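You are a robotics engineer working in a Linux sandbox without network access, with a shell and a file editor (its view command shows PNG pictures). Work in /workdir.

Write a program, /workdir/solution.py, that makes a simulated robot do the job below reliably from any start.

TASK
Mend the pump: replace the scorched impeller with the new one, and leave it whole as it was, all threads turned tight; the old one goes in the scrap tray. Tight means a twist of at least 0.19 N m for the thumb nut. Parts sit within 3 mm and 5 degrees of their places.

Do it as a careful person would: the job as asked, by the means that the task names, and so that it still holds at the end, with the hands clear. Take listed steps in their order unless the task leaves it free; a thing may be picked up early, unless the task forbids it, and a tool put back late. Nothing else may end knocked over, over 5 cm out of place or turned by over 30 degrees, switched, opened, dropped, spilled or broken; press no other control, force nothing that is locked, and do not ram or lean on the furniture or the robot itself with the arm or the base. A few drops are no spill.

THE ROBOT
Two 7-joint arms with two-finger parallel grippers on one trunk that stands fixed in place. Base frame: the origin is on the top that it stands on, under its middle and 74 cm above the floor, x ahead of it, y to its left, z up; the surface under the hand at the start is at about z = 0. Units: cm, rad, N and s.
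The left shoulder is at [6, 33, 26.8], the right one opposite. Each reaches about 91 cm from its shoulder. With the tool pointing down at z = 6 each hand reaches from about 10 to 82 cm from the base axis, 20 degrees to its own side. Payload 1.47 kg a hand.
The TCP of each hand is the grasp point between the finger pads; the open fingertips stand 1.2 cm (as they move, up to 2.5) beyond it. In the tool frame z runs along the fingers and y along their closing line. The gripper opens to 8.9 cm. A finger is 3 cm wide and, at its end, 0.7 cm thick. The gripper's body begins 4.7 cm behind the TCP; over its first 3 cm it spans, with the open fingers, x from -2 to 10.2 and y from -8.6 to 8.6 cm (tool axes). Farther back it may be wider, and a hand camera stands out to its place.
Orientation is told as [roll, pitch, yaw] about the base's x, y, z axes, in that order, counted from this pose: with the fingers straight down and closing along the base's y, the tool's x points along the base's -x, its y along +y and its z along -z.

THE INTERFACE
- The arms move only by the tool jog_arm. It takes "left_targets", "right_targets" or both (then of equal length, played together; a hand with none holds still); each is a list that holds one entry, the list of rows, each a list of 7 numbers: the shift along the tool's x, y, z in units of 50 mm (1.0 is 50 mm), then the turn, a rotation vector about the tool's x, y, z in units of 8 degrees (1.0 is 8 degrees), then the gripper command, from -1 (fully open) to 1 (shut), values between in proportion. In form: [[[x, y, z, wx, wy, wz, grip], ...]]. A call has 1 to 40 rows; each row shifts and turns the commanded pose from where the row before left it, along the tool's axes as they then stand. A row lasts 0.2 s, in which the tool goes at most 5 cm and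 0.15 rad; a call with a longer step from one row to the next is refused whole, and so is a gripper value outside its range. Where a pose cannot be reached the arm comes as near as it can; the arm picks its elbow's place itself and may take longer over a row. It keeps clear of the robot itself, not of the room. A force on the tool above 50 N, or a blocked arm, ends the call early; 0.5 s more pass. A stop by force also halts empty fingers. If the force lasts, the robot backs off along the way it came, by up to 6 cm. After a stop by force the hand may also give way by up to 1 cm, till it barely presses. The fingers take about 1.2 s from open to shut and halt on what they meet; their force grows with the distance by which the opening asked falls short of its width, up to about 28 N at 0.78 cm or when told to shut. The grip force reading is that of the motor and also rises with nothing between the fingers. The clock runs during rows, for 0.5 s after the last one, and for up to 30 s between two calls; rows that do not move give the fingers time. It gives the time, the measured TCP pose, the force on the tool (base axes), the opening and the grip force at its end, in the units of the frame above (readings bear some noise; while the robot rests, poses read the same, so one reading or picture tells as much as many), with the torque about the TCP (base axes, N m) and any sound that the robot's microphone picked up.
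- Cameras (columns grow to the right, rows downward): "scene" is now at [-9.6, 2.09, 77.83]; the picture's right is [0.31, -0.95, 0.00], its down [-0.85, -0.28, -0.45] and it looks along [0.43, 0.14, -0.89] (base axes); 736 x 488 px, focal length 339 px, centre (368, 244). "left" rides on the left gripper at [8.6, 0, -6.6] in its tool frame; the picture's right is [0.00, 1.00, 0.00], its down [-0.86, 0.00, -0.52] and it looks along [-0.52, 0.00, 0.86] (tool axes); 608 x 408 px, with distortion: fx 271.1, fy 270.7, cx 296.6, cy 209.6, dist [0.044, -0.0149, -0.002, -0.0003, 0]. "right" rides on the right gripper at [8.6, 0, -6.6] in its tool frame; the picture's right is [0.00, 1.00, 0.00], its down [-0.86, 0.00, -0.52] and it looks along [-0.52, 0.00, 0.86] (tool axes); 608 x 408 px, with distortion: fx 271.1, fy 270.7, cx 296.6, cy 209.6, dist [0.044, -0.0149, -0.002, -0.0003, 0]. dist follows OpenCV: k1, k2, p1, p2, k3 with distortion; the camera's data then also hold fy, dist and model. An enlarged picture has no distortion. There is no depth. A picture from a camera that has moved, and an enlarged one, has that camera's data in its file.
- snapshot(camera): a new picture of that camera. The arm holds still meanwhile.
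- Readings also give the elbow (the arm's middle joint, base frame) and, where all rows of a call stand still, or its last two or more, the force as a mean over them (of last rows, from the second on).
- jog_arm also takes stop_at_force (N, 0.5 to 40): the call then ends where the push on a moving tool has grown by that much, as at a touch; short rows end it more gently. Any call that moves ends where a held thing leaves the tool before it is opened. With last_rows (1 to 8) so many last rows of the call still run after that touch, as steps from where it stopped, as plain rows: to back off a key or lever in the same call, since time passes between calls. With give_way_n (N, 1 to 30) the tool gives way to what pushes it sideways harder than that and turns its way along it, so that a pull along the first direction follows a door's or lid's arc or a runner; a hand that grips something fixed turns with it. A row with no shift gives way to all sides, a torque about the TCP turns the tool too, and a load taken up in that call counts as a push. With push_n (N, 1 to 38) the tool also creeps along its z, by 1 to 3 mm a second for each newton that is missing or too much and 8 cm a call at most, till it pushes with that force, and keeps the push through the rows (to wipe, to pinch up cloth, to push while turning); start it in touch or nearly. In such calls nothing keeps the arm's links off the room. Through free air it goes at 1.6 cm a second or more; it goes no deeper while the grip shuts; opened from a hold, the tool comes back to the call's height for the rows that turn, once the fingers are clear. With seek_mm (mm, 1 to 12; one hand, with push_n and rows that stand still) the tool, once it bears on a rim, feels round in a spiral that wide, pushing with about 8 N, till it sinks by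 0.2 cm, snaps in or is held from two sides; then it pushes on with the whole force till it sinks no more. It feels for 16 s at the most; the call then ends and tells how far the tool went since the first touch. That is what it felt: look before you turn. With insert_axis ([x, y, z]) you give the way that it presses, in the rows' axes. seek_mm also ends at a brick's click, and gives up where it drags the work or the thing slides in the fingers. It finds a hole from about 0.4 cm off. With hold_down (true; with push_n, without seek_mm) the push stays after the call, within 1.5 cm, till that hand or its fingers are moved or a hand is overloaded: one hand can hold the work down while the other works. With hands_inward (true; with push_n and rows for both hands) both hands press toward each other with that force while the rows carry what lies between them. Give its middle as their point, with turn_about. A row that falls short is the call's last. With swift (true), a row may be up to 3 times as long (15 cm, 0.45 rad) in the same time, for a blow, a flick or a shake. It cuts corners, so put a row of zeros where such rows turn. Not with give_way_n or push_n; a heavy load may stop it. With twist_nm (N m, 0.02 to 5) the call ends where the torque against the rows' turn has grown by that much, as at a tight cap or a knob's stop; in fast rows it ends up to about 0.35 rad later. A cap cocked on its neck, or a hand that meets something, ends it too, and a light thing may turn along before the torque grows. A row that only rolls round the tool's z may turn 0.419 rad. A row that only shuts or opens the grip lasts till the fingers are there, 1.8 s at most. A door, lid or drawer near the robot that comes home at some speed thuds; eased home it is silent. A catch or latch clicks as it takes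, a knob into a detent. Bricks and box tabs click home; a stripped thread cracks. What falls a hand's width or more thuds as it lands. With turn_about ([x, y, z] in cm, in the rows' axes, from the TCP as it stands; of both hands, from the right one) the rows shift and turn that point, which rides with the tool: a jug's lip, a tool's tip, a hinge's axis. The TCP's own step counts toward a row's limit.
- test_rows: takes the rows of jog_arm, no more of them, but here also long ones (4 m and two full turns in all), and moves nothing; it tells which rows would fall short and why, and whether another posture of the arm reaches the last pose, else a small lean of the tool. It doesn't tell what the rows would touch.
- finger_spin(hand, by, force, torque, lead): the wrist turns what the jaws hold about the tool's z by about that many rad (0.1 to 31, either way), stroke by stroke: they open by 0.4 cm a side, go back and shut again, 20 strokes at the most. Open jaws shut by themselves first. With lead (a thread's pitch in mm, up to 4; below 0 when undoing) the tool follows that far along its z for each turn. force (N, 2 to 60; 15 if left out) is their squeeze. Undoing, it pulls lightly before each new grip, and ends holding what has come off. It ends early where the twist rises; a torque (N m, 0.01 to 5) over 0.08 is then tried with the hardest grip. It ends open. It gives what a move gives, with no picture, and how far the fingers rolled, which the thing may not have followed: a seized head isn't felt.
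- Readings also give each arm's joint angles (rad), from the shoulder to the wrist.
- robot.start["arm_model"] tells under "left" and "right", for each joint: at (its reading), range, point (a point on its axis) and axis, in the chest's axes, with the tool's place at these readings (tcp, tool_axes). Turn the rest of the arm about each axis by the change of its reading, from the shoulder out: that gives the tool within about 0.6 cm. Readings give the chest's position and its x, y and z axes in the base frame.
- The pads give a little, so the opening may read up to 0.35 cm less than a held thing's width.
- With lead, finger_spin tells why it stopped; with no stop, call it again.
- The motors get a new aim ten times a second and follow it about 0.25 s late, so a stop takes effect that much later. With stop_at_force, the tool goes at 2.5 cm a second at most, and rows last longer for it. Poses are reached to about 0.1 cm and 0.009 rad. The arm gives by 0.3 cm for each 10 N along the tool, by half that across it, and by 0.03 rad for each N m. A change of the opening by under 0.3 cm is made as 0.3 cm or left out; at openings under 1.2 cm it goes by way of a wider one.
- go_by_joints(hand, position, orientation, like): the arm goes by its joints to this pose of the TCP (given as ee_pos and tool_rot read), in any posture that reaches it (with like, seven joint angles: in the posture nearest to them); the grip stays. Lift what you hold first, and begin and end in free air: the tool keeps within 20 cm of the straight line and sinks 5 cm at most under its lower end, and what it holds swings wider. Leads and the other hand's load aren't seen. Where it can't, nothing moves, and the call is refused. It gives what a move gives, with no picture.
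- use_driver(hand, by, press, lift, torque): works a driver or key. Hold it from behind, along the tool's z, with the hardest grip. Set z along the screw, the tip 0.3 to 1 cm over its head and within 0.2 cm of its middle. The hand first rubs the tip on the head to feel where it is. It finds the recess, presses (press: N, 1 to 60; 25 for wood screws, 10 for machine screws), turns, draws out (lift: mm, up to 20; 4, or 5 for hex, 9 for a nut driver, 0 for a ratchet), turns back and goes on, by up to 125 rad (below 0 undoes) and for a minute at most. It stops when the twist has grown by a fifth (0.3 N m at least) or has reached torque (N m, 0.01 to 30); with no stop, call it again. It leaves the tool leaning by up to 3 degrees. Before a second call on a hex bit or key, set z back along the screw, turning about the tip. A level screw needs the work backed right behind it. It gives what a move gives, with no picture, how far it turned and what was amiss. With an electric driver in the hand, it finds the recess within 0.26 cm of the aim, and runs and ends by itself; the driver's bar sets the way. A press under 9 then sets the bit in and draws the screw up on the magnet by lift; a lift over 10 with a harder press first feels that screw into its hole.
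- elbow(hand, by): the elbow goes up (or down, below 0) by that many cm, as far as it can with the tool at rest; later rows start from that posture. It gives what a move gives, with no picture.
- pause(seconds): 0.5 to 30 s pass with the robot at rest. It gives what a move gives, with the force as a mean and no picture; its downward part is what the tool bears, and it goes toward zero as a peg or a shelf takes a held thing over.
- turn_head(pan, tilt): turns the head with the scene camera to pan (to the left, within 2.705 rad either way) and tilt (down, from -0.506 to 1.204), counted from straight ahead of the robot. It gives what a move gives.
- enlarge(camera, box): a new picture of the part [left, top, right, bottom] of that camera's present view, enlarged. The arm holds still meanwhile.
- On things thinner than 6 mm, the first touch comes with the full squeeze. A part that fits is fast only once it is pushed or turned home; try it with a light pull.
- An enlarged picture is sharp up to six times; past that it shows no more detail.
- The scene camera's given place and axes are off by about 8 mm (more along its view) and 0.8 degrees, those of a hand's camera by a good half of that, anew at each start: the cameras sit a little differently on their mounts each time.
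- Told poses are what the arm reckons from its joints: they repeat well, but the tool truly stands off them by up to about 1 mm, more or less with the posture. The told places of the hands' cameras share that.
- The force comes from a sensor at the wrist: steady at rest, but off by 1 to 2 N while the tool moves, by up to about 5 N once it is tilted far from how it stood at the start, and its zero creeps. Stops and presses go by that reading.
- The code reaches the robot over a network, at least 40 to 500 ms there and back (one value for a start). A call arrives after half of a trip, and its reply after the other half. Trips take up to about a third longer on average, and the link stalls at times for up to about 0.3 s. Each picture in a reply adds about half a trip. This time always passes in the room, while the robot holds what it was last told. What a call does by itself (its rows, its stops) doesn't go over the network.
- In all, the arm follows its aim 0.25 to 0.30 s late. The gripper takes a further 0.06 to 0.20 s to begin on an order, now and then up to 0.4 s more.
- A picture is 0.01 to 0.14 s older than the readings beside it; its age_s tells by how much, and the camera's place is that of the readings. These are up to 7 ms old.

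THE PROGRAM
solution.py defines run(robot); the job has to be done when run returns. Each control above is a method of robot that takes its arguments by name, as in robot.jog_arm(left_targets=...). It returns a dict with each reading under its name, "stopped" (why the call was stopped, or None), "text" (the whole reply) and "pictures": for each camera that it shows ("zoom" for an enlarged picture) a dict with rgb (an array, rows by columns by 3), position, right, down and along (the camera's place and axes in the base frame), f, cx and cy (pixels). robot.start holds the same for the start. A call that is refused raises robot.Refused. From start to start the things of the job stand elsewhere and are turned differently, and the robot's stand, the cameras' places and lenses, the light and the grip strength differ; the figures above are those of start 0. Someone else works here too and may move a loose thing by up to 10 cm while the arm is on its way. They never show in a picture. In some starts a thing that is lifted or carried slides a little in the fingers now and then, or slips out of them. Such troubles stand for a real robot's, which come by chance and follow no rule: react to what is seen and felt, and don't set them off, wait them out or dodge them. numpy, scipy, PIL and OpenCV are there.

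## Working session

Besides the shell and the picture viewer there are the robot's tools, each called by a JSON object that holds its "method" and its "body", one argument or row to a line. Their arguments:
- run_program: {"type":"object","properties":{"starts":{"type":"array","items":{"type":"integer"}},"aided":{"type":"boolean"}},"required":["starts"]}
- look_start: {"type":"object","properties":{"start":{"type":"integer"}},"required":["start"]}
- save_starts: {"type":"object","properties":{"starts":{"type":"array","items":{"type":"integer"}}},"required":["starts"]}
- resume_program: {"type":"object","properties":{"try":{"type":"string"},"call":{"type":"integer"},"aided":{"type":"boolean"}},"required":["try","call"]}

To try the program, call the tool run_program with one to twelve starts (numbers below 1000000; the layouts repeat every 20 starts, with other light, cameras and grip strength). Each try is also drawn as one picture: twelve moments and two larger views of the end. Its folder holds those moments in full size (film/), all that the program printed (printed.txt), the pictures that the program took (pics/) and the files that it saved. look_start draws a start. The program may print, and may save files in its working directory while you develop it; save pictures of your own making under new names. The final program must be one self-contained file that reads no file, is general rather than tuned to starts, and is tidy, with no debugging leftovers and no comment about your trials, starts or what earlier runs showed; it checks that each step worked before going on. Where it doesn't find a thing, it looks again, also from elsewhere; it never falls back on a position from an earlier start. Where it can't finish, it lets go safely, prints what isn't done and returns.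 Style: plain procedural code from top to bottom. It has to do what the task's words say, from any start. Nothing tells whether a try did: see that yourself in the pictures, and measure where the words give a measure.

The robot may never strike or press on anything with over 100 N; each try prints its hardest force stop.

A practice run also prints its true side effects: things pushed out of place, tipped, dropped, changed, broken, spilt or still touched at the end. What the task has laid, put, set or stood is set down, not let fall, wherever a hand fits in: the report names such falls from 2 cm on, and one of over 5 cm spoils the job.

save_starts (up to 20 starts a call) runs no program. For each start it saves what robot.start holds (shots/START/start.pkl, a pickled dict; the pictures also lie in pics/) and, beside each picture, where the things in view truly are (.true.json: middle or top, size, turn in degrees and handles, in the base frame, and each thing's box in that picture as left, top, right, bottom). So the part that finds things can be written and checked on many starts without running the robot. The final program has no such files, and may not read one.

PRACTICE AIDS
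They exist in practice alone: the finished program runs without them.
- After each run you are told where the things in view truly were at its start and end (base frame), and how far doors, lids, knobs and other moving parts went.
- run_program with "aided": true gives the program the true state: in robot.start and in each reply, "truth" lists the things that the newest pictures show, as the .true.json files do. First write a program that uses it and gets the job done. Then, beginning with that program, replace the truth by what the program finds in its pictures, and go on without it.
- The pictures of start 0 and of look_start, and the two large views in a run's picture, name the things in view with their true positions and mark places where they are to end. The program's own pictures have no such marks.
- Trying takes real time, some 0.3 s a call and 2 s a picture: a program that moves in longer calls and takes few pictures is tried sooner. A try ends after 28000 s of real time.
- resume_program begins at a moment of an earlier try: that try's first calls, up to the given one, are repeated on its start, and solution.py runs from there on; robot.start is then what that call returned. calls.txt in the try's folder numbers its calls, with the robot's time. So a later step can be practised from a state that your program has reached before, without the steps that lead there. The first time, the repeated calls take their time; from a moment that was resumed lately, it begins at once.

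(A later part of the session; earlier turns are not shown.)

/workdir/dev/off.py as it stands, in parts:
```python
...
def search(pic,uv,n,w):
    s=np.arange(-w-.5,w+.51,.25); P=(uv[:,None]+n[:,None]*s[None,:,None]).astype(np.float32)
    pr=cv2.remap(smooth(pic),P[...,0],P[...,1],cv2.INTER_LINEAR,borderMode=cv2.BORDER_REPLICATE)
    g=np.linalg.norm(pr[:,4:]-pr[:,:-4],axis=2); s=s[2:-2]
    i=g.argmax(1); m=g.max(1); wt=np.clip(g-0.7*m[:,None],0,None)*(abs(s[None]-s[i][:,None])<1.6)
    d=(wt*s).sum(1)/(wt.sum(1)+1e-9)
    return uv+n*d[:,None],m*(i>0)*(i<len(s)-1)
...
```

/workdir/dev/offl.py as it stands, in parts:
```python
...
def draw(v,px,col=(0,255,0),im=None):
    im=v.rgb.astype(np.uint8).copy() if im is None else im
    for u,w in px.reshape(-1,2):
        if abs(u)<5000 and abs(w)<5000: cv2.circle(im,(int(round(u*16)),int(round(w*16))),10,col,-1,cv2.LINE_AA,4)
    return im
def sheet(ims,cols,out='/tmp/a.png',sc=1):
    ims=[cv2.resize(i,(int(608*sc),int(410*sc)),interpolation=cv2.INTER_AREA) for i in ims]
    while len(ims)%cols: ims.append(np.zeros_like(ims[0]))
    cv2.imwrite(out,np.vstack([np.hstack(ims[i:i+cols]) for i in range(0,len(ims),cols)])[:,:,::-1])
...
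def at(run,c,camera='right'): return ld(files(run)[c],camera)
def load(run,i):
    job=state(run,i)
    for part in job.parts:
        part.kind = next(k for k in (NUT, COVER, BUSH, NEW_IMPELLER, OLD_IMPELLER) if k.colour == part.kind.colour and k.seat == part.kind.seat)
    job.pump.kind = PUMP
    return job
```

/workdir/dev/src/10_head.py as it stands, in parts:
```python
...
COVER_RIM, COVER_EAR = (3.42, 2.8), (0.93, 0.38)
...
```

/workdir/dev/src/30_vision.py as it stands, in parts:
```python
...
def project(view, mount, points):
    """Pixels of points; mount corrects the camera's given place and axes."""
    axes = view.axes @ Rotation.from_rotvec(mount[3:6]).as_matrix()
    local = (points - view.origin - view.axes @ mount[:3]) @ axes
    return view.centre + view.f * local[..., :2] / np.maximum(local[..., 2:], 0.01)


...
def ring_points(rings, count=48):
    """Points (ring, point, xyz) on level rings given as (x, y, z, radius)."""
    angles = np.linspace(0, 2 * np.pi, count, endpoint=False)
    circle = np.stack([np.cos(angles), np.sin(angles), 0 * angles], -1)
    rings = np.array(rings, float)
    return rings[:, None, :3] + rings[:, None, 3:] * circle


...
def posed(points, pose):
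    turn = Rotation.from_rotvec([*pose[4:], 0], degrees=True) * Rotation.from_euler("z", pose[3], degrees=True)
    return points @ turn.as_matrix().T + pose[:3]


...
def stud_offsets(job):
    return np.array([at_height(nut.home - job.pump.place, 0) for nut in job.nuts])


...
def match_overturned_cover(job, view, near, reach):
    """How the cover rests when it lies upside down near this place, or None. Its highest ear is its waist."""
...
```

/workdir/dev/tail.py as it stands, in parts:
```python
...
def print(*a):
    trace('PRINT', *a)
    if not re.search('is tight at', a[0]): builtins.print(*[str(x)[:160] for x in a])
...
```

{"method": "run_program", "body": {
  "starts": [740,741,742,743,744,745,746,747,748,749,751,756]
}}

```text
start 740: the program ran to its end; ended at 332 s after 230 calls; force stops 0; side effects: none; picture: runs/054_start740/film.png
truly, at the start (base frame, cm): new impeller middle [24.5, 10.9, 1.8], turned -118.0 degrees; pump cover middle [19.6, 2.6, 11.4], turned -90.0 degrees; thumb nut middle [23.7, 3.0, 11.3], turned -90.0 degrees; thumb nut middle [16.3, 7.7, 11.3], turned -90.0 degrees; thumb nut middle [15.5, -1.3, 11.3], turned -90.0 degrees; scrap top [25.6, 27.4, 0.4], turned -99.0 degrees; pump leaflet middle [51.0, 6.3, 13.3], turned -81.0 degrees; scrap tray middle [25.6, 27.4, 1.3], turned -99.0 degrees; copper elbow middle [36.5, 50.0, 1.4], turned 130.0 degrees; masking tape middle [56.0, 42.0, 1.3], turned -65.0 degrees
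truly, at the end (base frame, cm): new impeller middle [24.5, 10.9, 1.8], turned -118.0 degrees; pump cover middle [19.6, 2.6, 11.4], turned -90.0 degrees; thumb nut middle [23.7, 3.0, 11.3], turned -90.0 degrees; thumb nut middle [22.1, 4.1, 12.7], turned 11.0 degrees; thumb nut middle [15.5, -1.3, 11.3], turned -90.0 degrees; scrap top [25.6, 27.4, 0.4], turned -99.0 degrees; tool box lid middle [55.4, -46.0, 16.7], turned to -0.0 degrees (shut 0.0, open 105.0); tool box middle [55.5, -46.0, 6.2], turned -88.0 degrees
truly, parts that move: tool box lid turns from 0 (shut) to 105 (open) degrees: -0 at the start, -0 to -0 on the way, -0 at the end
The first thumb nut has slipped out of the hand.
Stopped: the first thumb nut was not found. Not done: take off the first thumb nut; take off the second thumb nut; take off the third thumb nut; take off the co

start 741: the program ran to its end; ended at 800 s after 435 calls; force stops 0; side effects: none; picture: runs/054_start741/film.png
truly, at the start (base frame, cm): new impeller middle [15.2, 11.1, 1.8], turned 125.0 degrees; pump cover middle [24.6, 7.5, 11.4], turned -90.0 degrees; thumb nut middle [28.7, 8.0, 11.3], turned -90.0 degrees; thumb nut middle [21.3, 12.7, 11.3], turned -90.0 degrees; thumb nut middle [20.5, 3.7, 11.3], turned -90.0 degrees; scrap top [32.5, 25.7, 0.4], turned 125.0 degrees; pump leaflet middle [62.5, 5.7, 13.3], turned -89.0 degrees; copper elbow middle [41.5, 55.0, 1.4], turned 130.0 degrees; masking tape middle [61.0, 47.0, 1.3], turned -65.0 degrees; scrap tray middle [32.5, 25.7, 1.3], turned 125.0 degrees
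truly, at the end (base frame, cm): new impeller middle [15.2, 11.1, 1.8], turned 125.0 degrees; thrust bush middle [23.5, 8.0, 10.8], turned -90.0 degrees; pump cover middle [27.1, 2.3, 5.2], turned -143.0 degrees; thumb nut middle [41.2, -15.8, 1.7], turned -7.0 degrees; thumb nut middle [40.8, -0.5, 1.7], turned -13.0 degrees; thumb nut middle [13.8, -8.2, 1.7], turned 126.0 degrees; scorched impeller middle [23.5, 8.0, 8.4], turned -90.0 degrees; scrap top [32.5, 25.7, 0.4], turned 125.0 degrees; tool box lid middle [60.4, -41.0, 16.7], turned to -0.0 degrees (shut 0.0, open 105.0); tool box middle [60.5, -41.0, 6.2], turned -88.0 degrees
truly, parts that move: tool box lid turns from 0 (shut) to 105 (open) degrees: -0 at the start, -0 to -0 on the way, -0 at the end
The cover has slipped out of the hand.
Stopped: the cover was not found. Not done: take off the cover; take off the thrust bush; lay the old impeller in the scrap tray; fit the new impeller; fit the

start 742: the program ran to its end; ended at 904 s after 438 calls; force stops 0; side effects: none; picture: runs/054_start742/film.png
truly, at the start (base frame, cm): new impeller middle [18.8, -7.3, 1.8], turned -146.0 degrees; thrust bush middle [28.5, 8.0, 10.8], turned -90.0 degrees; pump cover middle [29.6, 7.5, 11.4], turned -90.0 degrees; thumb nut middle [33.7, 8.0, 11.3], turned -90.0 degrees; thumb nut middle [26.3, 12.7, 11.3], turned -90.0 degrees; thumb nut middle [25.5, 3.7, 11.3], turned -90.0 degrees; scrap top [29.0, 26.5, 0.4], turned -86.0 degrees; scrap tray middle [29.0, 26.5, 1.3], turned -86.0 degrees; pump leaflet middle [63.7, 11.9, 13.3], turned -94.0 degrees; copper elbow middle [46.5, 55.0, 1.4], turned 130.0 degrees
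truly, at the end (base frame, cm): new impeller middle [18.8, -7.3, 1.8], turned -146.0 degrees; thrust bush middle [28.5, 8.0, 10.8], turned -90.0 degrees; pump cover middle [30.9, 0.8, 2.0], turned 171.0 degrees; thumb nut middle [45.6, -18.9, 1.7], turned -46.0 degrees; thumb nut middle [43.1, 20.6, 1.7], turned -17.0 degrees; thumb nut middle [11.2, 9.7, 1.7], turned -136.0 degrees; scorched impeller middle [28.5, 8.0, 8.4], turned -90.0 degrees; scrap top [29.0, 26.5, 0.4], turned -86.0 degrees; tool box lid middle [65.4, -41.0, 16.7], turned to -0.0 degrees (shut 0.0, open 105.0)
truly, parts that move: tool box lid turns from 0 (shut) to 105 (open) degrees: -0 at the start, -0 to -0 on the way, -0 at the end
The cover has slipped out of the hand.
Stopped: the cover was not found. Not done: take off the cover; take off the thrust bush; lay the old impeller in the scrap tray; fit the new impeller; fit the

start 743: the program ran to its end; ended at 1501 s after 776 calls; force stops 0; side effects: none; picture: runs/054_start743/film.png
truly, at the start (base frame, cm): new impeller middle [12.8, -3.8, 1.8], turned -109.0 degrees; thrust bush middle [28.5, 8.0, 10.8], turned -90.0 degrees; pump cover middle [29.6, 7.6, 11.4], turned -90.0 degrees; thumb nut middle [33.7, 8.0, 11.3], turned -90.0 degrees; thumb nut middle [26.3, 12.7, 11.3], turned -90.0 degrees; thumb nut middle [25.5, 3.7, 11.3], turned -90.0 degrees; scorched impeller middle [28.5, 8.0, 8.4], turned -90.0 degrees; pump leaflet middle [54.4, 4.0, 13.3], turned -95.0 degrees; copper elbow middle [46.5, 55.0, 1.4], turned 130.0 degrees; masking tape middle [66.0, 47.0, 1.3], turned -65.0 degrees
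truly, at the end (base frame, cm): pump cover middle [29.6, 7.6, 11.4], turned -90.0 degrees; thumb nut middle [33.7, 8.0, 11.3], turned -53.0 degrees; thumb nut middle [26.3, 12.7, 11.3], turned 158.0 degrees; thumb nut middle [25.5, 3.7, 11.3], turned -176.0 degrees; scorched impeller middle [20.5, 33.7, 2.5], turned 59.0 degrees; scrap top [20.7, 33.6, 0.4], turned -105.0 degrees; tool box lid middle [65.4, -41.0, 16.7], turned to -0.0 degrees (shut 0.0, open 105.0)
truly, parts that move: tool box lid turns from 0 (shut) to 105 (open) degrees: -0 at the start, -0 to -0 on the way, -0 at the end
The third thumb nut has slipped out of the hand.
The cover has slipped out of the hand.
The thrust bush has slipped out of the hand.
The old impeller has slipped out of the hand.
The new impeller has slipped out of the hand.
The pump is mended and the old impeller lies in the scrap tray.

start 744: the program ran to its end; ended at 574 s after 393 calls; force stops 0; side effects: none; picture: runs/054_start744/film.png
truly, at the start (base frame, cm): new impeller middle [23.8, 3.8, 1.8], turned 110.0 degrees; thrust bush middle [23.5, 23.0, 10.8], turned -90.0 degrees; pump cover middle [24.6, 22.5, 11.4], turned -90.0 degrees; thumb nut middle [28.7, 23.0, 11.3], turned -90.0 degrees; thumb nut middle [21.3, 27.7, 11.3], turned -90.0 degrees; thumb nut middle [20.5, 18.7, 11.3], turned -90.0 degrees; scrap top [22.1, 46.8, 0.4], turned -115.0 degrees; pump leaflet middle [48.8, 25.9, 13.3], turned -84.0 degrees; copper elbow middle [41.5, 70.0, 1.4], turned 130.0 degrees; masking tape middle [61.0, 62.0, 1.3], turned -65.0 degrees; scrap tray middle [22.1, 46.8, 1.3], turned -115.0 degrees
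truly, at the end (base frame, cm): new impeller middle [23.8, 3.8, 1.8], turned 110.0 degrees; thrust bush middle [23.5, 23.0, 10.8], turned -90.0 degrees; pump cover middle [24.5, 22.6, 11.4], turned -90.0 degrees; thumb nut middle [31.1, 9.2, 1.1], turned -20.0 degrees; thumb nut middle [15.1, 5.7, 1.7], turned -72.0 degrees; thumb nut middle [16.7, -2.3, 1.7], turned -134.0 degrees; tool box lid middle [60.4, -26.0, 16.7], turned to -0.0 degrees (shut 0.0, open 105.0); chiller plate middle [30.5, -31.4, 1.5], turned 0.0 degrees; tool box middle [60.5, -26.0, 6.2], turned -88.0 degrees; chiller plate middle [30.5, -39.6, 1.5], turned 0.0 degrees
truly, parts that move: tool box lid turns from 0 (shut) to 105 (open) degrees: -0 at the start, -0 to -0 on the way, -0 at the end
The cover has slipped out of the hand.
Stopped: the cover could not be taken off the pump. Not done: take off the cover; take off the thrust bush; lay the old impeller in the scrap tray; fit the new

start 745: the program ran to its end; ended at 1497 s after 927 calls; force stops 0; side effects: none; picture: runs/054_start745/film.png
truly, at the start (base frame, cm): new impeller middle [35.5, -6.3, 1.8], turned -60.0 degrees; thrust bush middle [23.5, 23.0, 10.8], turned -90.0 degrees; pump cover middle [24.6, 22.6, 11.4], turned -90.0 degrees; thumb nut middle [28.7, 23.0, 11.3], turned -90.0 degrees; thumb nut middle [21.3, 27.7, 11.3], turned -90.0 degrees; thumb nut middle [20.5, 18.7, 11.3], turned -90.0 degrees; pump leaflet middle [55.1, 20.0, 13.3], turned -104.0 degrees; copper elbow middle [41.5, 70.0, 1.4], turned 130.0 degrees; masking tape middle [61.0, 62.0, 1.3], turned -65.0 degrees; scrap tray middle [21.6, 48.6, 1.3], turned -108.0 degrees
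truly, at the end (base frame, cm): pump cover middle [24.6, 22.6, 11.4], turned -90.0 degrees; thumb nut middle [20.5, 18.7, 11.3], turned 53.0 degrees; thumb nut middle [21.3, 27.7, 11.3], turned -69.0 degrees; thumb nut middle [28.7, 23.0, 11.3], turned -49.0 degrees; scorched impeller middle [21.5, 47.5, 2.2], turned -100.0 degrees; scrap top [21.6, 48.6, 0.4], turned -108.0 degrees; tool box lid middle [60.4, -26.0, 16.7], turned to -0.0 degrees (shut 0.0, open 105.0); chiller plate middle [30.5, -31.4, 1.5], turned 0.0 degrees; tool box middle [60.5, -26.0, 6.2], turned -88.0 degrees; chiller plate middle [30.5, -39.6, 1.5], turned 0.0 degrees
truly, parts that move: tool box lid turns from 0 (shut) to 105 (open) degrees: -0 at the start, -0 to -0 on the way, -0 at the end
The second thumb nut has slipped out of the hand.
The cover has slipped out of the hand.
The thrust bush has slipped out of the hand.
The old impeller has slipped out of the hand.
The new impeller has slipped out of the hand.
The pump is mended and the old impeller lies in the scrap tray.

start 746: the program ran to its end; ended at 1384 s after 664 calls; force stops 0; side effects: none; picture: runs/054_start746/film.png
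truly, at the start (base frame, cm): new impeller middle [16.3, -11.7, 1.8], turned -115.0 degrees; thrust bush middle [23.5, 3.0, 10.8], turned -90.0 degrees; pump cover middle [24.6, 2.5, 11.4], turned -90.0 degrees; thumb nut middle [28.7, 3.0, 11.3], turned -90.0 degrees; thumb nut middle [21.3, 7.7, 11.3], turned -90.0 degrees; thumb nut middle [20.5, -1.3, 11.3], turned -90.0 degrees; scrap top [19.0, 17.6, 0.4], turned -8.0 degrees; pump leaflet middle [55.3, 5.9, 13.3], turned -107.0 degrees; scrap tray middle [19.0, 17.6, 1.3], turned -8.0 degrees
truly, at the end (base frame, cm): 
truly, parts that move: tool box lid turns from 0 (shut) to 105 (open) degrees: -0 at the start, -0 to -0 on the way, -0 at the end
The third thumb nut has slipped out of the hand.
The old impeller has slipped out of the hand.
The thrust bush has slipped out of the hand.
The first thumb nut has slipped out of the hand.
The second thumb nut has slipped out of the hand.
The pump is mended and the old impeller lies in the scrap tray.

start 747: the program ran to its end; ended at 1352 s after 930 calls; force stops 0; side effects: none; picture: runs/054_start747/film.png
truly, at the start (base frame, cm): new impeller middle [21.8, -9.5, 1.8], turned 154.0 degrees; pump cover middle [19.6, 2.6, 11.4], turned -90.0 degrees; thumb nut middle [23.7, 3.0, 11.3], turned -90.0 degrees; thumb nut middle [16.3, 7.7, 11.3], turned -90.0 degrees; thumb nut middle [15.5, -1.3, 11.3], turned -90.0 degrees; scrap top [31.3, 30.8, 0.4], turned -83.0 degrees; pump leaflet middle [54.1, 1.3, 13.3], turned -91.0 degrees; scrap tray middle [31.3, 30.8, 1.3], turned -83.0 degrees; copper elbow middle [36.5, 50.0, 1.4], turned 130.0 degrees; masking tape middle [56.0, 42.0, 1.3], turned -65.0 degrees
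truly, at the end (base frame, cm): pump cover middle [19.6, 2.6, 11.4], turned -90.0 degrees; thumb nut middle [23.7, 3.0, 11.3], turned 167.0 degrees; thumb nut middle [16.3, 7.7, 11.3], turned 19.0 degrees; thumb nut middle [15.5, -1.3, 11.3], turned 126.0 degrees; scorched impeller middle [31.2, 30.2, 2.2], turned -81.0 degrees; scrap top [31.3, 30.8, 0.4], turned -83.0 degrees; tool box lid middle [55.4, -46.0, 16.7], turned to -0.0 degrees (shut 0.0, open 105.0); tool box middle [55.5, -46.0, 6.2], turned -88.0 degrees
truly, parts that move: tool box lid turns from 0 (shut) to 105 (open) degrees: -0 at the start, -0 to -0 on the way, -0 at the end
The first thumb nut has slipped out of the hand.
The second thumb nut has slipped out of the hand.
The cover has slipped out of the hand.
The thrust bush has slipped out of the hand.
The old impeller has slipped out of the hand.
The new impeller has slipped out of the hand.
The third thumb nut has slipped out of the hand.
The pump is mended and the old impeller lies in the scrap tray.

start 748: the program ran to its end; ended at 1380 s after 758 calls; force stops 0; side effects: wp worn was dropped, not set down; picture: runs/054_start748/film.png
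truly, at the start (base frame, cm): new impeller middle [22.1, -0.3, 1.8], turned 117.0 degrees; pump cover middle [24.6, 12.6, 11.4], turned -90.0 degrees; thumb nut middle [28.7, 13.0, 11.3], turned -90.0 degrees; thumb nut middle [21.3, 17.7, 11.3], turned -90.0 degrees; thumb nut middle [20.5, 8.7, 11.3], turned -90.0 degrees; scrap top [28.6, 29.5, 0.4], turned -159.0 degrees; copper elbow middle [41.5, 60.0, 1.4], turned 130.0 degrees; pump leaflet middle [52.9, 16.9, 13.3], turned -104.0 degrees; masking tape middle [61.0, 52.0, 1.3], turned -65.0 degrees; scrap tray middle [28.6, 29.5, 1.3], turned -159.0 degrees; outlet fitting middle [5.5, 64.0, 1.4], turned -3.0 degrees
truly, at the end (base frame, cm): pump cover middle [24.6, 12.5, 11.4], turned -90.0 degrees; thumb nut middle [28.7, 13.0, 11.3], turned -18.0 degrees; thumb nut middle [21.3, 17.7, 11.3], turned 105.0 degrees; thumb nut middle [20.5, 8.7, 11.3], turned -4.0 degrees; scorched impeller middle [28.6, 29.3, 2.5], turned -1.0 degrees; scrap top [28.7, 29.5, 0.4], turned -159.0 degrees; tool box lid middle [60.4, -36.0, 16.7], turned to -0.0 degrees (shut 0.0, open 105.0); tool box middle [60.5, -36.0, 6.2], turned -88.0 degrees; chiller plate middle [30.5, -41.4, 1.5], turned 0.0 degrees
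truly, parts that move: tool box lid turns from 0 (shut) to 105 (open) degrees: -0 at the start, -0 to -0 on the way, -0 at the end
The first thumb nut has slipped out of the hand.
The second thumb nut has slipped out of the hand.
The third thumb nut has slipped out of the hand.
The third thumb nut has slipped out of the hand.
The thrust bush has slipped out of the hand.
The old impeller has slipped out of the hand.
The cover has slipped out of the hand.
The pump is mended and the old impeller lies in the scrap tray.

start 749: the program ran to its end; ended at 1394 s after 794 calls; force stops 0; side effects: none; picture: runs/054_start749/film.png
truly, at the start (base frame, cm): new impeller middle [36.7, -4.7, 1.8], turned 89.0 degrees; pump cover middle [29.6, 7.5, 11.4], turned -90.0 degrees; thumb nut middle [33.7, 8.0, 11.3], turned -90.0 degrees; thumb nut middle [26.3, 12.7, 11.3], turned -90.0 degrees; thumb nut middle [25.5, 3.7, 11.3], turned -90.0 degrees; scrap top [33.3, 43.9, 0.4], turned -96.0 degrees; pump leaflet middle [54.1, 12.3, 13.3], turned -91.0 degrees; outlet fitting middle [10.5, 59.0, 1.4], turned -3.0 degrees
truly, at the end (base frame, cm): pump cover middle [29.6, 7.6, 11.4], turned -90.0 degrees; thumb nut middle [33.7, 8.0, 11.3], turned 85.0 degrees; thumb nut middle [26.3, 12.7, 11.3], turned -51.0 degrees; thumb nut middle [25.5, 3.7, 11.3], turned -156.0 degrees; scorched impeller middle [32.8, 44.4, 2.2], turned 146.0 degrees; scrap top [33.3, 43.9, 0.4], turned -96.0 degrees; tool box lid middle [65.4, -41.0, 16.7], turned to -0.0 degrees (shut 0.0, open 105.0)
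truly, parts that move: tool box lid turns from 0 (shut) to 105 (open) degrees: -0 at the start, -0 to -0 on the way, -0 at the end
The third thumb nut has slipped out of the hand.
The thrust bush has slipped out of the hand.
The old impeller has slipped out of the hand.
The cover has slipped out of the hand.
The pump is mended and the old impeller lies in the scrap tray.

start 751: the program ran to its end; ended at 1239 s after 801 calls; force stops 0; side effects: none; picture: runs/054_start751/film.png
truly, at the start (base frame, cm): new impeller middle [33.7, 2.8, 1.8], turned 134.0 degrees; pump cover middle [19.6, 7.6, 11.4], turned -90.0 degrees; thumb nut middle [23.7, 8.0, 11.3], turned -90.0 degrees; thumb nut middle [16.3, 12.7, 11.3], turned -90.0 degrees; thumb nut middle [15.5, 3.7, 11.3], turned -90.0 degrees; scrap top [29.7, 38.4, 0.4], turned -88.0 degrees; scrap tray middle [29.7, 38.4, 1.3], turned -88.0 degrees; copper elbow middle [36.5, 55.0, 1.4], turned 130.0 degrees; masking tape middle [56.0, 47.0, 1.3], turned -65.0 degrees; pump leaflet middle [51.9, 12.0, 13.3], turned -91.0 degrees
truly, at the end (base frame, cm): new impeller middle [18.5, 8.0, 8.4], turned -85.0 degrees; pump cover middle [19.5, 7.5, 11.4], turned -90.0 degrees; thumb nut middle [23.7, 8.0, 11.3], turned 119.0 degrees; thumb nut middle [16.3, 12.7, 11.3], turned -145.0 degrees; thumb nut middle [15.5, 3.7, 11.3], turned 8.0 degrees; scorched impeller middle [29.8, 37.9, 2.2], turned -173.0 degrees; scrap top [29.8, 38.5, 0.4], turned -87.0 degrees; tool box lid middle [55.4, -41.0, 16.7], turned to -0.0 degrees (shut 0.0, open 105.0); tool box middle [55.5, -41.0, 6.2], turned -88.0 degrees
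truly, parts that move: tool box lid turns from 0 (shut) to 105 (open) degrees: -0 at the start, -0 to -0 on the way, -0 at the end
The second thumb nut has slipped out of the hand.
The third thumb nut has slipped out of the hand.
The old impeller has slipped out of the hand.
The old impeller has slipped out of the hand.
The new impeller has slipped out of the hand.
The thrust bush has slipped out of the hand.
The second thumb nut has slipped out of the hand.
The second thumb nut has slipped out of the hand.
The pump is mended and the old impeller lies in the scrap tray.

start 756: the program ran to its end; ended at 1118 s after 706 calls; force stops 0; side effects: none; picture: runs/054_start756/film.png
truly, at the start (base frame, cm): new impeller middle [21.8, -5.7, 1.8], turned 55.0 degrees; pump cover middle [29.6, 7.5, 11.4], turned -90.0 degrees; thumb nut middle [33.7, 8.0, 11.3], turned -90.0 degrees; thumb nut middle [26.3, 12.7, 11.3], turned -90.0 degrees; thumb nut middle [25.5, 3.7, 11.3], turned -90.0 degrees; scrap top [26.5, 43.9, 0.4], turned -96.0 degrees; scrap tray middle [26.5, 43.9, 1.3], turned -96.0 degrees; pump leaflet middle [62.3, 8.5, 13.3], turned -76.0 degrees; copper elbow middle [46.5, 55.0, 1.4], turned 130.0 degrees; masking tape middle [66.0, 47.0, 1.3], turned -65.0 degrees
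truly, at the end (base frame, cm): pump cover middle [29.6, 7.6, 11.4], turned -90.0 degrees; thumb nut middle [33.7, 8.0, 11.3], turned -174.0 degrees; thumb nut middle [26.3, 12.7, 11.3], turned -104.0 degrees; thumb nut middle [25.5, 3.7, 11.3], turned -130.0 degrees; scorched impeller middle [26.7, 44.0, 2.2], turned 54.0 degrees; scrap top [26.5, 43.9, 0.4], turned -96.0 degrees; tool box lid middle [65.4, -41.0, 16.7], turned to -0.0 degrees (shut 0.0, open 105.0)
truly, parts that move: tool box lid turns from 0 (shut) to 105 (open) degrees: -0 at the start, -0 to -0 on the way, -0 at the end
The first thumb nut has slipped out of the hand.
The third thumb nut has slipped out of the hand.
The old impeller has slipped out of the hand.
The thrust bush has slipped out of the hand.
The pump is mended and the old impeller lies in the scrap tray.
```

```bash
cd /workdir; cat dev/T dev/L dev/pics.py; for s in 740 741 742 744; do echo "#### $s"; dev/T 054_start$s 22 170; done
```

```text
#!/bin/sh
# log after the last slip
/workdir/dev/L $1 ${3:-125} | tac | sed '/SLIP/q' | tac | grep -v ' down \[\|shape 0.78\|has slipped' | head -${2:-14}
#!/bin/sh
grep -v -E '\] (pull|arc|undone|stroke|twists) ' /workdir/runs/$1*/log.txt | sed -E 's/ +/ /g; s/thumb //; s/np.float64//g' | cut -c1-${2:-140}
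# pics.py cols scale run:call,call ... -> /tmp/a.png
import sys,glob,cv2,numpy as np
def files(run):
    d=glob.glob(f'/workdir/runs/{run}*')[0]
    calls=[int(l.split()[0]) for l in open(d+'/calls.txt') if 'enlarge' in l]
    fs=sorted(glob.glob(d+'/pics/*_zoom.png'),key=lambda f:int(f.split('/')[-1].split('_')[0]))
    return dict(zip(calls[-len(fs):],fs))
if __name__=='__main__':
    cols,sc=int(sys.argv[1]),float(sys.argv[2]); ims=[]
    for a in sys.argv[3:]:
        run,cs=a.split(':'); F=files(run)
        for c in cs.split(','):
            k=min(F,key=lambda k:abs(k-int(c)))
            im=cv2.resize(cv2.imread(F[k]),(int(608*sc),int(408*sc)),interpolation=cv2.INTER_AREA)
            cv2.putText(im,f'{run[-3:]}:{k}',(3,14),0,0.5,(0,255,255),1); ims.append(im)
    while len(ims)%cols: ims.append(ims[0]*0)
    cv2.imwrite('/tmp/a.png',np.vstack([np.hstack(ims[i:i+cols]) for i in range(0,len(ims),cols)]))
#### 740
[88 140s] SLIP at [27.96 -2.36 19. ] width 3.72
[94 144s] sight first nut [28.75 -3.72 0. 0. ] 0.0 0.0
[99 150s] sight first nut [26.62 7.89 0. 0. ] 0.12 0.0
[103 152s] sight first nut [17.92 2.67 9.23 -0. ] 1.0 0.0
[103 152s] raised [17.91 2.66 12.5 0. -0.23 0.33] 1.0 False
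[107 155s] sight first nut [23.5 11.8 -0. 0. ] 0.5 0.0
[111 158s] sight first nut [30.8 32.32 0.4 0. ] 0.27 0.99
[116 164s] sight first nut [20.98 0.29 -0. 0. ] 0.38 0.0
[120 166s] sight first nut [30.2 5.02 0. 0. ] 0.0 0.0
[124 168s] sight first nut [29.2 21.23 0.4 -0. ] 0.27 1.0
[128 171s] sight first nut [22.25 32.9 0.4 -0. ] 0.48 0.96
[135 185s] sight first nut [23.48 11.83 -0. 0. ] 0.44 0.0
[139 187s] sight first nut [17.77 1.96 9.38 -0. ] 0.33 0.0
[139 187s] raised [18.13 2.49 12.46 -0. -0.43 0.15] 1.0 False
[143 190s] sight first nut [25.06 9.71 -0. 0. ] 0.46 0.0
[147 193s] sight first nut [20.78 23.1 0.4 0. ] 0.44 1.0
[154 206s] sight first nut [12.95 6.56 0. -0. ] 0.23 0.0
[158 209s] sight first nut [20.85 13.12 -0. 0. ] 0.12 0.0
[162 212s] sight first nut [30.14 32.17 0.4 -0. ] 0.35 1.0
[166 215s] sight first nut [28.57 21.74 0.4 -0. ] 0.44 1.0
[173 225s] sight first nut [23.27 -0.7 0. 0. ] 0.0 0.0
[177 228s] sight first nut [20.91 22.85 0.4 -0. ] 0.35 0.96
#### 741
[242 384s] SLIP at [24.72 -7.19 14. ] width 4.07
[248 387s] sight cover [ 25.59 -7.9 0. -169.99] 0.18 0.0
[248 387s] overturned cover [ 25.88 -2.61 4.25 188.54 71.9 165.94] 0.3
[248 387s] raised [22.64 -3.73 6.68 -0. 2.54 6.72] 0.32 True
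[253 399s] sight cover [ 25.45 6.1 -0. 133.08] 0.37 0.83
[253 399s] overturned cover [ 25.37 4.46 4.31 256.94 -131.49 -54.64] 0.4
[253 399s] raised [ 23.33 4.15 5.17 0. 7.23 -21.79] 0.59 True
[257 407s] sight cover [ 54.18 -12.59 -0. 11.38] 0.18 0.61
[257 407s] overturned cover [ 55.69 -12.24 3.55 322.36 -97.31 -95.57] 0.38
[257 407s] raised [ 54.23 -10.37 2.89 -0. -4.29 14.44] 0.52 True
[261 415s] sight cover [24. 8.03 8.56 52.32] 0.46 0.44
[261 415s] raised [ 25.65 7.95 15.34 0. -12.56 8.18] 0.6 True
[265 418s] sight cover [22.05 17.07 0. -5. ] 0.25 0.0
[265 418s] overturned cover [ 28.15 16.88 4.53 100.55 -73.69 -120.7 ] 0.3
[265 418s] raised [ 24.56 15.88 4.16 -0. -2.89 -28.16] 0.27 True
[270 428s] sight cover [ 54.16 -12.44 -0. 49.64] 0.29 0.57
[270 428s] overturned cover [ 55.11 -11.89 3.94 266.97 38.81 117.93] 0.31
[270 428s] raised [ 55.03 -11.33 8.2 0. 34.19 12.14] 0.51 True
[274 436s] sight cover [ 24.08 7.77 8.76 -114.69] 0.5 0.38
[274 436s] raised [ 24.8 7.49 14.89 -0. -4.1 -11.47] 0.66 True
[281 450s] sight cover [ 25.8 6.61 0. -172.15] 0.38 0.78
[281 450s] overturned cover [ 25.76 7.1 4.8 75.41 71.99 120.29] 0.44
#### 742
[247 429s] SLIP at [29.66 -5.19 17.9 ] width 4.0
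[253 433s] sight cover [ 30.28 -3.31 0. 172.29] 0.15 0.17
[253 433s] overturned cover [ 31.34 -0.98 4.36 174.65 115.49 -69.58] 0.31
[253 433s] raised [31.32 -1.89 2.4 -0. -5.47 10.9 ] 0.34 True
[258 442s] sight cover [27.12 7.62 9.55 16.7 ] 0.42 0.32
[258 442s] raised [25.71 7.31 16.92 0. 20.27 8.43] 0.5 True
[262 453s] sight cover [ 30.4 1.49 0. -44.3 ] 0.34 0.75
[262 453s] overturned cover [ 31.33 1.1 4.76 171.89 139.89 10.58] 0.47
[262 453s] raised [ 29.85 1.33 5.63 -0. -25.61 -22.9 ] 0.46 True
[266 460s] sight cover [53.69 -4.23 -0. 33.42] 0.24 0.5
[266 460s] overturned cover [ 54.46 -2.05 4.27 297.6 -11.52 -136.4 ] 0.36
[266 460s] raised [ 55.6 -4.54 6.91 0. -22.1 6.79] 0.38 True
[270 471s] sight cover [ 32.23 10.98 0. -118.47] 0.13 0.5
[270 471s] overturned cover [ 30.65 9.91 4.12 114.05 -34.73 -176.83] 0.35
[270 471s] raised [ 31.63 9.8 7.71 -0. 7.29 -18.24] 0.31 True
[275 480s] sight cover [ 5.95 1.69 0. -167.16] 0.13 0.67
[275 480s] overturned cover [ 4. 2.9 5.01 133.41 -137.69 -74.37] 0.26
[275 480s] raised [ 4.98 3.23 8.3 -0. -7.23 -4.4 ] 0.48 True
[279 489s] sight cover [55.51 6.46 0. 77.94] 0.13 0.83
[279 489s] overturned cover [ 56.67 4.57 5.19 151.61 10.25 149.12] 0.24
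[279 489s] raised [ 54.95 4. 3.8 -0. -3.19 -19.09] 0.4 True
[283 500s] sight cover [ 26.25 10.91 0. 168.93] 0.23 0.6
#### 744
[373 556s] SLIP at [26.16 16.98 18.4 ] width 4.09
[379 560s] sight cover [23.44 23.09 9. -0.22] 0.71 0.54
[379 560s] FOUND cover pump [23.5 23.01 9. ] 0
[379 560s] ===== 5 take off the cover tests 47
[383 563s] sight cover [ 23.42 23.05 9. -120.53] 0.71 0.49
[387 565s] sight cover [ 23.42 23.05 9. -120.47] 0.72 0.5
[391 567s] sight cover [ 23.42 23.07 9. -120.34] 0.72 0.5
[391 567s] PRINT Stopped: the cover could not be taken off the pump. Not done: take off the cover; take off the thrust bush; lay the old impeller in the scrap tray; fit t
```

```bash
cd /workdir; grep -E "FLIP|STOP|blocked" runs/054_start*/log.txt | grep -v "push on\|its own force\|grew" | cut -c1-230 | head -30; for f in runs/054_start*/log.txt; do grep -E "===== [12] " $f | cut -c1-14 | tr '\n' ' '; echo; done
```

```text
runs/054_start748/log.txt:[261 432s] STOP stopped in row 11 (right hand): the held thing left the tool; the commanded pose is now the measured one
runs/054_start748/log.txt:[650 1171s] FLIP right True jog_arm [-0.88 -0.18  1.76  2.84 -0.63 -0.07 -2.11] [28.01 -3.81  3.13] 3.2
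runs/054_start748/log.txt:[652 1175s] FLIP right False jog_arm [ 0.57 -0.31  0.45  2.93 -0.17  0.19 -2.48] [26.15 -4.96  8.72] 2.1
runs/054_start751/log.txt:[177 282s] STOP stopped in row 20 (right hand): the held thing left the tool; the commanded pose is now the measured one
runs/054_start751/log.txt:[312 462s] STOP stopped in row 15 (right hand): the held thing left the tool; the commanded pose is now the measured one
runs/054_start751/log.txt:[605 875s] STOP stopped in row 7 (right hand): the held thing left the tool; the commanded pose is now the measured one
runs/054_start751/log.txt:[628 908s] STOP stopped in row 26 (right hand): the held thing left the tool; the commanded pose is now the measured one
[18 28s] ===== [25 42s] ===== 
[17 24s] ===== [24 38s] ===== 
[18 29s] ===== [29 48s] ===== 
[18 30s] ===== [29 50s] ===== 
[17 24s] ===== [32 46s] ===== 
[17 25s] ===== [28 45s] ===== 
[18 37s] ===== [29 58s] ===== 
[18 28s] ===== [25 40s] ===== [99 140s] ==== 
[17 26s] ===== [24 40s] ===== [102 160s] === 
[17 25s] ===== [24 38s] ===== 
[18 26s] ===== [33 46s] ===== 
[18 26s] ===== [25 38s] ===== [103 146s] === 
```

```bash
cd /workdir; python dev/pics.py 3 0.66 054_start740:103,139,116 054_start741:253,281,261 054_start742:253,262,258 054_start744:379,383,391
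```

```text
(no output)
```

View /tmp/a.png

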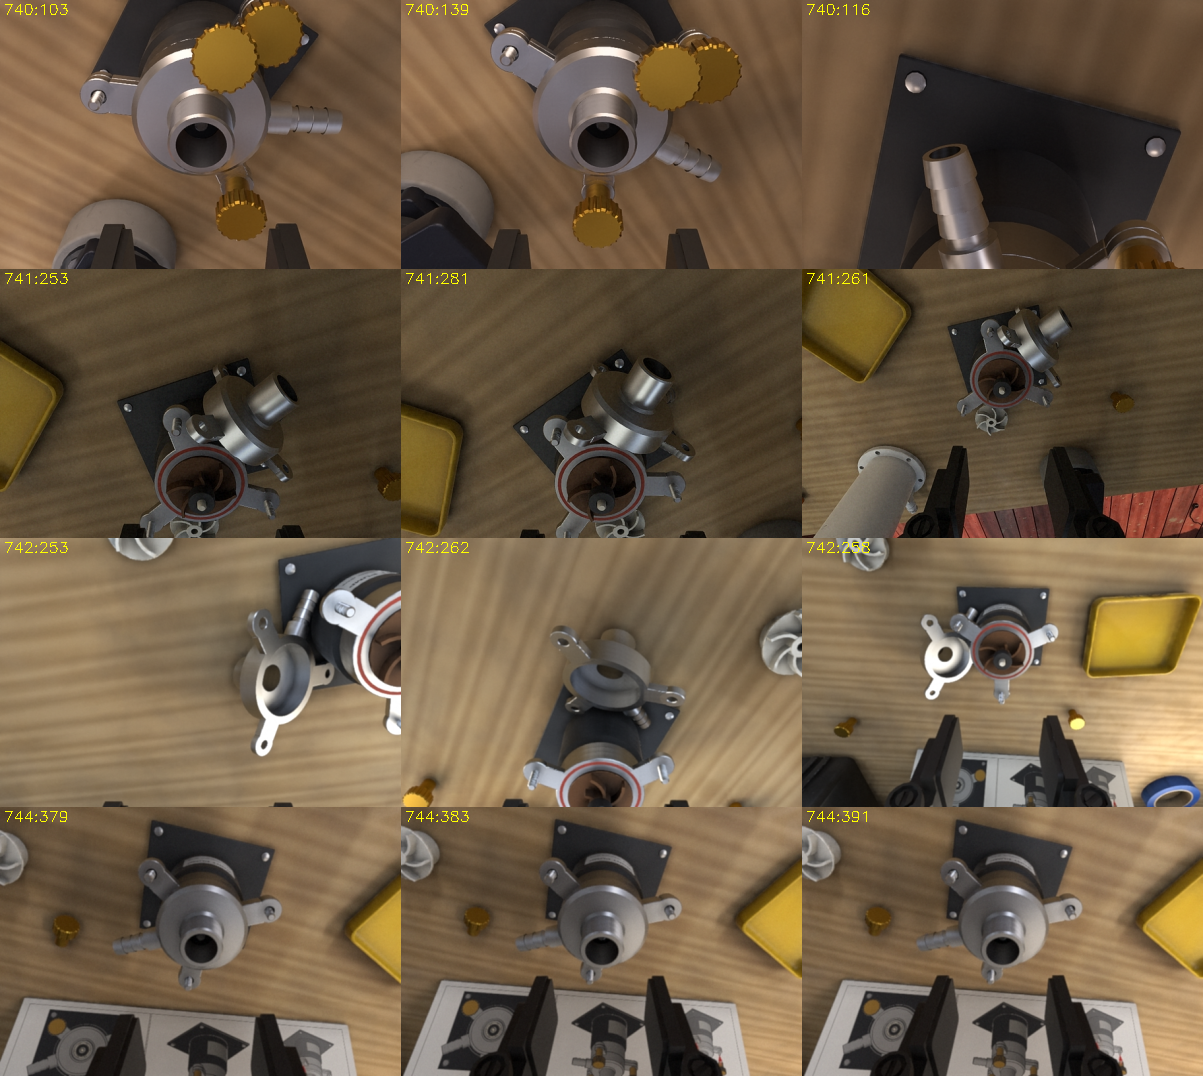

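```bash
cd /workdir; cat > /tmp/s.py <<'E'
import glob,re,numpy as np,collections
rows=[]
for f in sorted(glob.glob('/workdir/runs/*/log.txt')):
    L=open(f).read().split('\n'); pump=None
    for i,l in enumerate(L):
        m=re.search(r'\] pump \[(.*?)\]',l)
        if m: pump=np.array(m.group(1).split(),float)[6:8]
        m=re.search(r'SLIP at \[(.*?)\]',l)
        if m and pump is not None and 'INJECT' not in L[i-1]:
            p=np.array(m.group(1).split(),float)
            name=re.search(r'The (.*) has slipped',L[i+1]); name=name.group(1) if name else '?'
            fnd=next((x for x in L[i:] if 'FOUND' in x or 'Stopped' in x),'')
            rows.append((f.split('/')[-2],name.split()[-1],np.linalg.norm(p[:2]-pump),p[2],fnd[-45:]))
print(len(rows),collections.Counter(r[1] for r in rows))
d=np.array([r[2] for r in rows]); print(np.histogram(d,[0,1,3,6,9,12,16,20,30,60])[0])
for r in rows:
    if r[1]=='cover': print(r[0],r[1],round(r[2],1),r[3],r[4])
E
python /tmp/s.py; ls runs | wc -l; sed -n 280,305p dev/src/30_vision.py; cat dev/offl.py
```

```text
92 Counter({'nut': 48, 'impeller': 26, 'cover': 11, 'bush': 7})
[ 8  0  4  4 13 10 24 18 10]
035_start307 cover 17.3 5.32 ] FOUND cover bench [35.33 -0.34  0.  ] False
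037_start201 cover 13.6 18.29 econd thumb nut; tighten the third thumb nut.
039_start201 cover 17.9 18.35 382s] FOUND cover bench [30.47 -2.48  0.  ] 0
039_start509 cover 26.8 18.56 s] FOUND cover bench [ 32.62 -22.48  -0.05] 0
039_start509 cover 0.1 20.15 856s] FOUND cover bench [28.69  8.33  8.72] 0
039_start513 cover 0.1 17.05  382s] FOUND cover pump [18.53  8.05  9.  ] 0
040_start410 cover 36.6 11.11 s] FOUND cover bench [ 38.3  -19.88   0.  ] 0
046_start612 cover 31.5 13.44 5s] FOUND cover bench [19.01 -0.84  0.  ] 138
047_start707 cover 4.3 17.59 s] FOUND cover bench [ 22.01 -10.92   0.  ] 0
048_start712 cover 20.5 11.12 619s] FOUND cover bench [23.63 -1.3  -0.  ] 0
048_start719 cover 23.2 11.1 550s] FOUND cover bench [18.71 -2.18  0.05] 0
209

def fit_pump(job, views, middle, yaw):
    """Finds the pump's middle, its studs' angles and the hand camera's true mount, all at once."""
    angles = yaw + np.array([0.0, 120.0, 240.0])
    points = pump_points(angles)
    targets = []
    for view in views:
        poses = [pose_at(at_height(middle, z)) for z in (-0.6, 0, 0.6)]
        pose = fit_pose(job, view, points[:4], best_match(view, job.mount["right"], points[:4], poses, 2.0), 1, 1)[0]
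        targets.append(project(view, job.mount["right"], posed(points[:4], pose)))

    def outline(view, values):
        return project(view, values[:6], pump_points(values[8:]) + at_height(values[6:8], 0))

    def misfit(change):
        gaps = [outline(view, first + change * spread)[:4] - target for view, target in zip(views, targets)]
        return np.concatenate([np.ravel(gaps) / 10, change])

    first = np.array([*job.mount["right"], *middle[:2], *angles])
    spread = np.array([0.3] * 3 + [0.006] * 3 + [1.0] * 2 + [5.0] * 3)
    values = first + spread * least_squares(misfit, 0 * first, loss="soft_l1", f_scale=0.3).x
    for index, angle in enumerate(angles):
        knob = at_height(values[6:8], NUT.seat) + STUD_RADIUS * heading(angle)
        knob = best_match(views[0], values[:6], part_points(NUT), [pose_at(knob)], 1.2)
        values[8 + index] = yaw_of(knob[:2] - values[6:8])
    return fit_edges(views, outline, values, spread, pixels_per_cm(views[-1], at_height(middle, 12)))
import sys,glob,json,types,pickle,time,numpy as np,cv2
src=''.join(open(f).read() for f in sorted(glob.glob('/workdir/dev/src/*.py')))
exec(compile(src,'main','exec'))
def ld(f,camera):
    d=json.load(open(f[:-4]+'.json')); d['rgb']=cv2.imread(f)[:,:,::-1].copy(); v=make_view(camera,d); v.file=f; return v
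def newjob(): return SimpleNamespace(mount={c:np.zeros(6) for c in ('scene','left','right')},wood={})
def truths(s):
    T={}
    for f in glob.glob(f'/workdir/shots/{s%20}/**/*.true.json',recursive=True):
        j=json.load(open(f))
        for t in (j if isinstance(j,list) else j.get('things',j.get('truth',[]))): T[t['name']]=t
    return T
def draw(v,px,col=(0,255,0),im=None):
    im=v.rgb.astype(np.uint8).copy() if im is None else im
    for u,w in px.reshape(-1,2):
        if abs(u)<5000 and abs(w)<5000: cv2.circle(im,(int(round(u*16)),int(round(w*16))),10,col,-1,cv2.LINE_AA,4)
    return im
def sheet(ims,cols,out='/tmp/a.png',sc=1):
    ims=[cv2.resize(i,(int(608*sc),int(410*sc)),interpolation=cv2.INTER_AREA) for i in ims]
    while len(ims)%cols: ims.append(np.zeros_like(ims[0]))
    cv2.imwrite(out,np.vstack([np.hstack(ims[i:i+cols]) for i in range(0,len(ims),cols)])[:,:,::-1])
import zlib
def state(run,i):
    d=glob.glob(f'/workdir/runs/{run}*')[0]; return SimpleNamespace(**pickle.loads(zlib.decompress(open(f'{d}/state{i}.pkl','rb').read())))
def pic(run,n,camera='right'): return ld(glob.glob(f'/workdir/runs/{run}*/pics/{n:03d}_zoom.png')[0],camera)
def trace(*a): print(*a)
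np.set_printoptions(precision=2,suppress=True,linewidth=200)
sys.path.insert(0,'/workdir/dev'); from pics import files
def at(run,c,camera='right'): return ld(files(run)[c],camera)
def load(run,i):
    job=state(run,i)
    for part in job.parts:
        part.kind = next(k for k in (NUT, COVER, BUSH, NEW_IMPELLER, OLD_IMPELLER) if k.colour == part.kind.colour and k.seat == part.kind.seat)
    job.pump.kind = PUMP
    return job
```

```bash
cd /workdir; grep -E "overturned" runs/054_start742/log.txt | awk '{ if ($NF>0.4) print }' | cut -c1-120; cat > /tmp/o.py <<'E'
exec(open('/workdir/dev/offl.py').read())
job=load('054_start742','slip247'); ims=[]
studs=stud_offsets(job)
rim = ring_points([(0, 0, 0, radius) for radius in COVER_RIM]); ears = ring_points([(*stud, radius) for stud in studs for radius in COVER_EAR])
P=[]
def trace(*a): print(*a); P.append(a[1])
for c in (253,262,258):
    v=at('054_start742',c)
    r=match_overturned_cover(job,v,np.array([30.9,1.0,0]),3)
    ims.append(draw(v,project(v,job.mount['right'],posed(np.concatenate([rim,ears]),P[-1]))))
sheet(ims,2)
E
python /tmp/o.py
```

```text
[262 453s] overturned cover [ 31.33   1.1    4.76 171.89 139.89  10.58] 0.47
[290 517s] overturned cover [ 31.03   1.66   3.71 297.97 139.84  16.67] 0.47
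[350 654s] overturned cover [ 29.6    8.41   4.07 161.19 -99.1   75.28] 0.41
[392 774s] overturned cover [ 31.27   0.88   4.49 188.9  145.66  31.43] 0.44
overturned cover [ 31.25   1.27   4.58 284.99 141.45   2.81] 0.7552083333333334
overturned cover [ 31.25   1.34   4.56 284.87 141.55   2.47] 0.6041666666666666
overturned cover [ 31.22   1.08   4.68 157.78 143.98  -2.86] 0.6276041666666666
```

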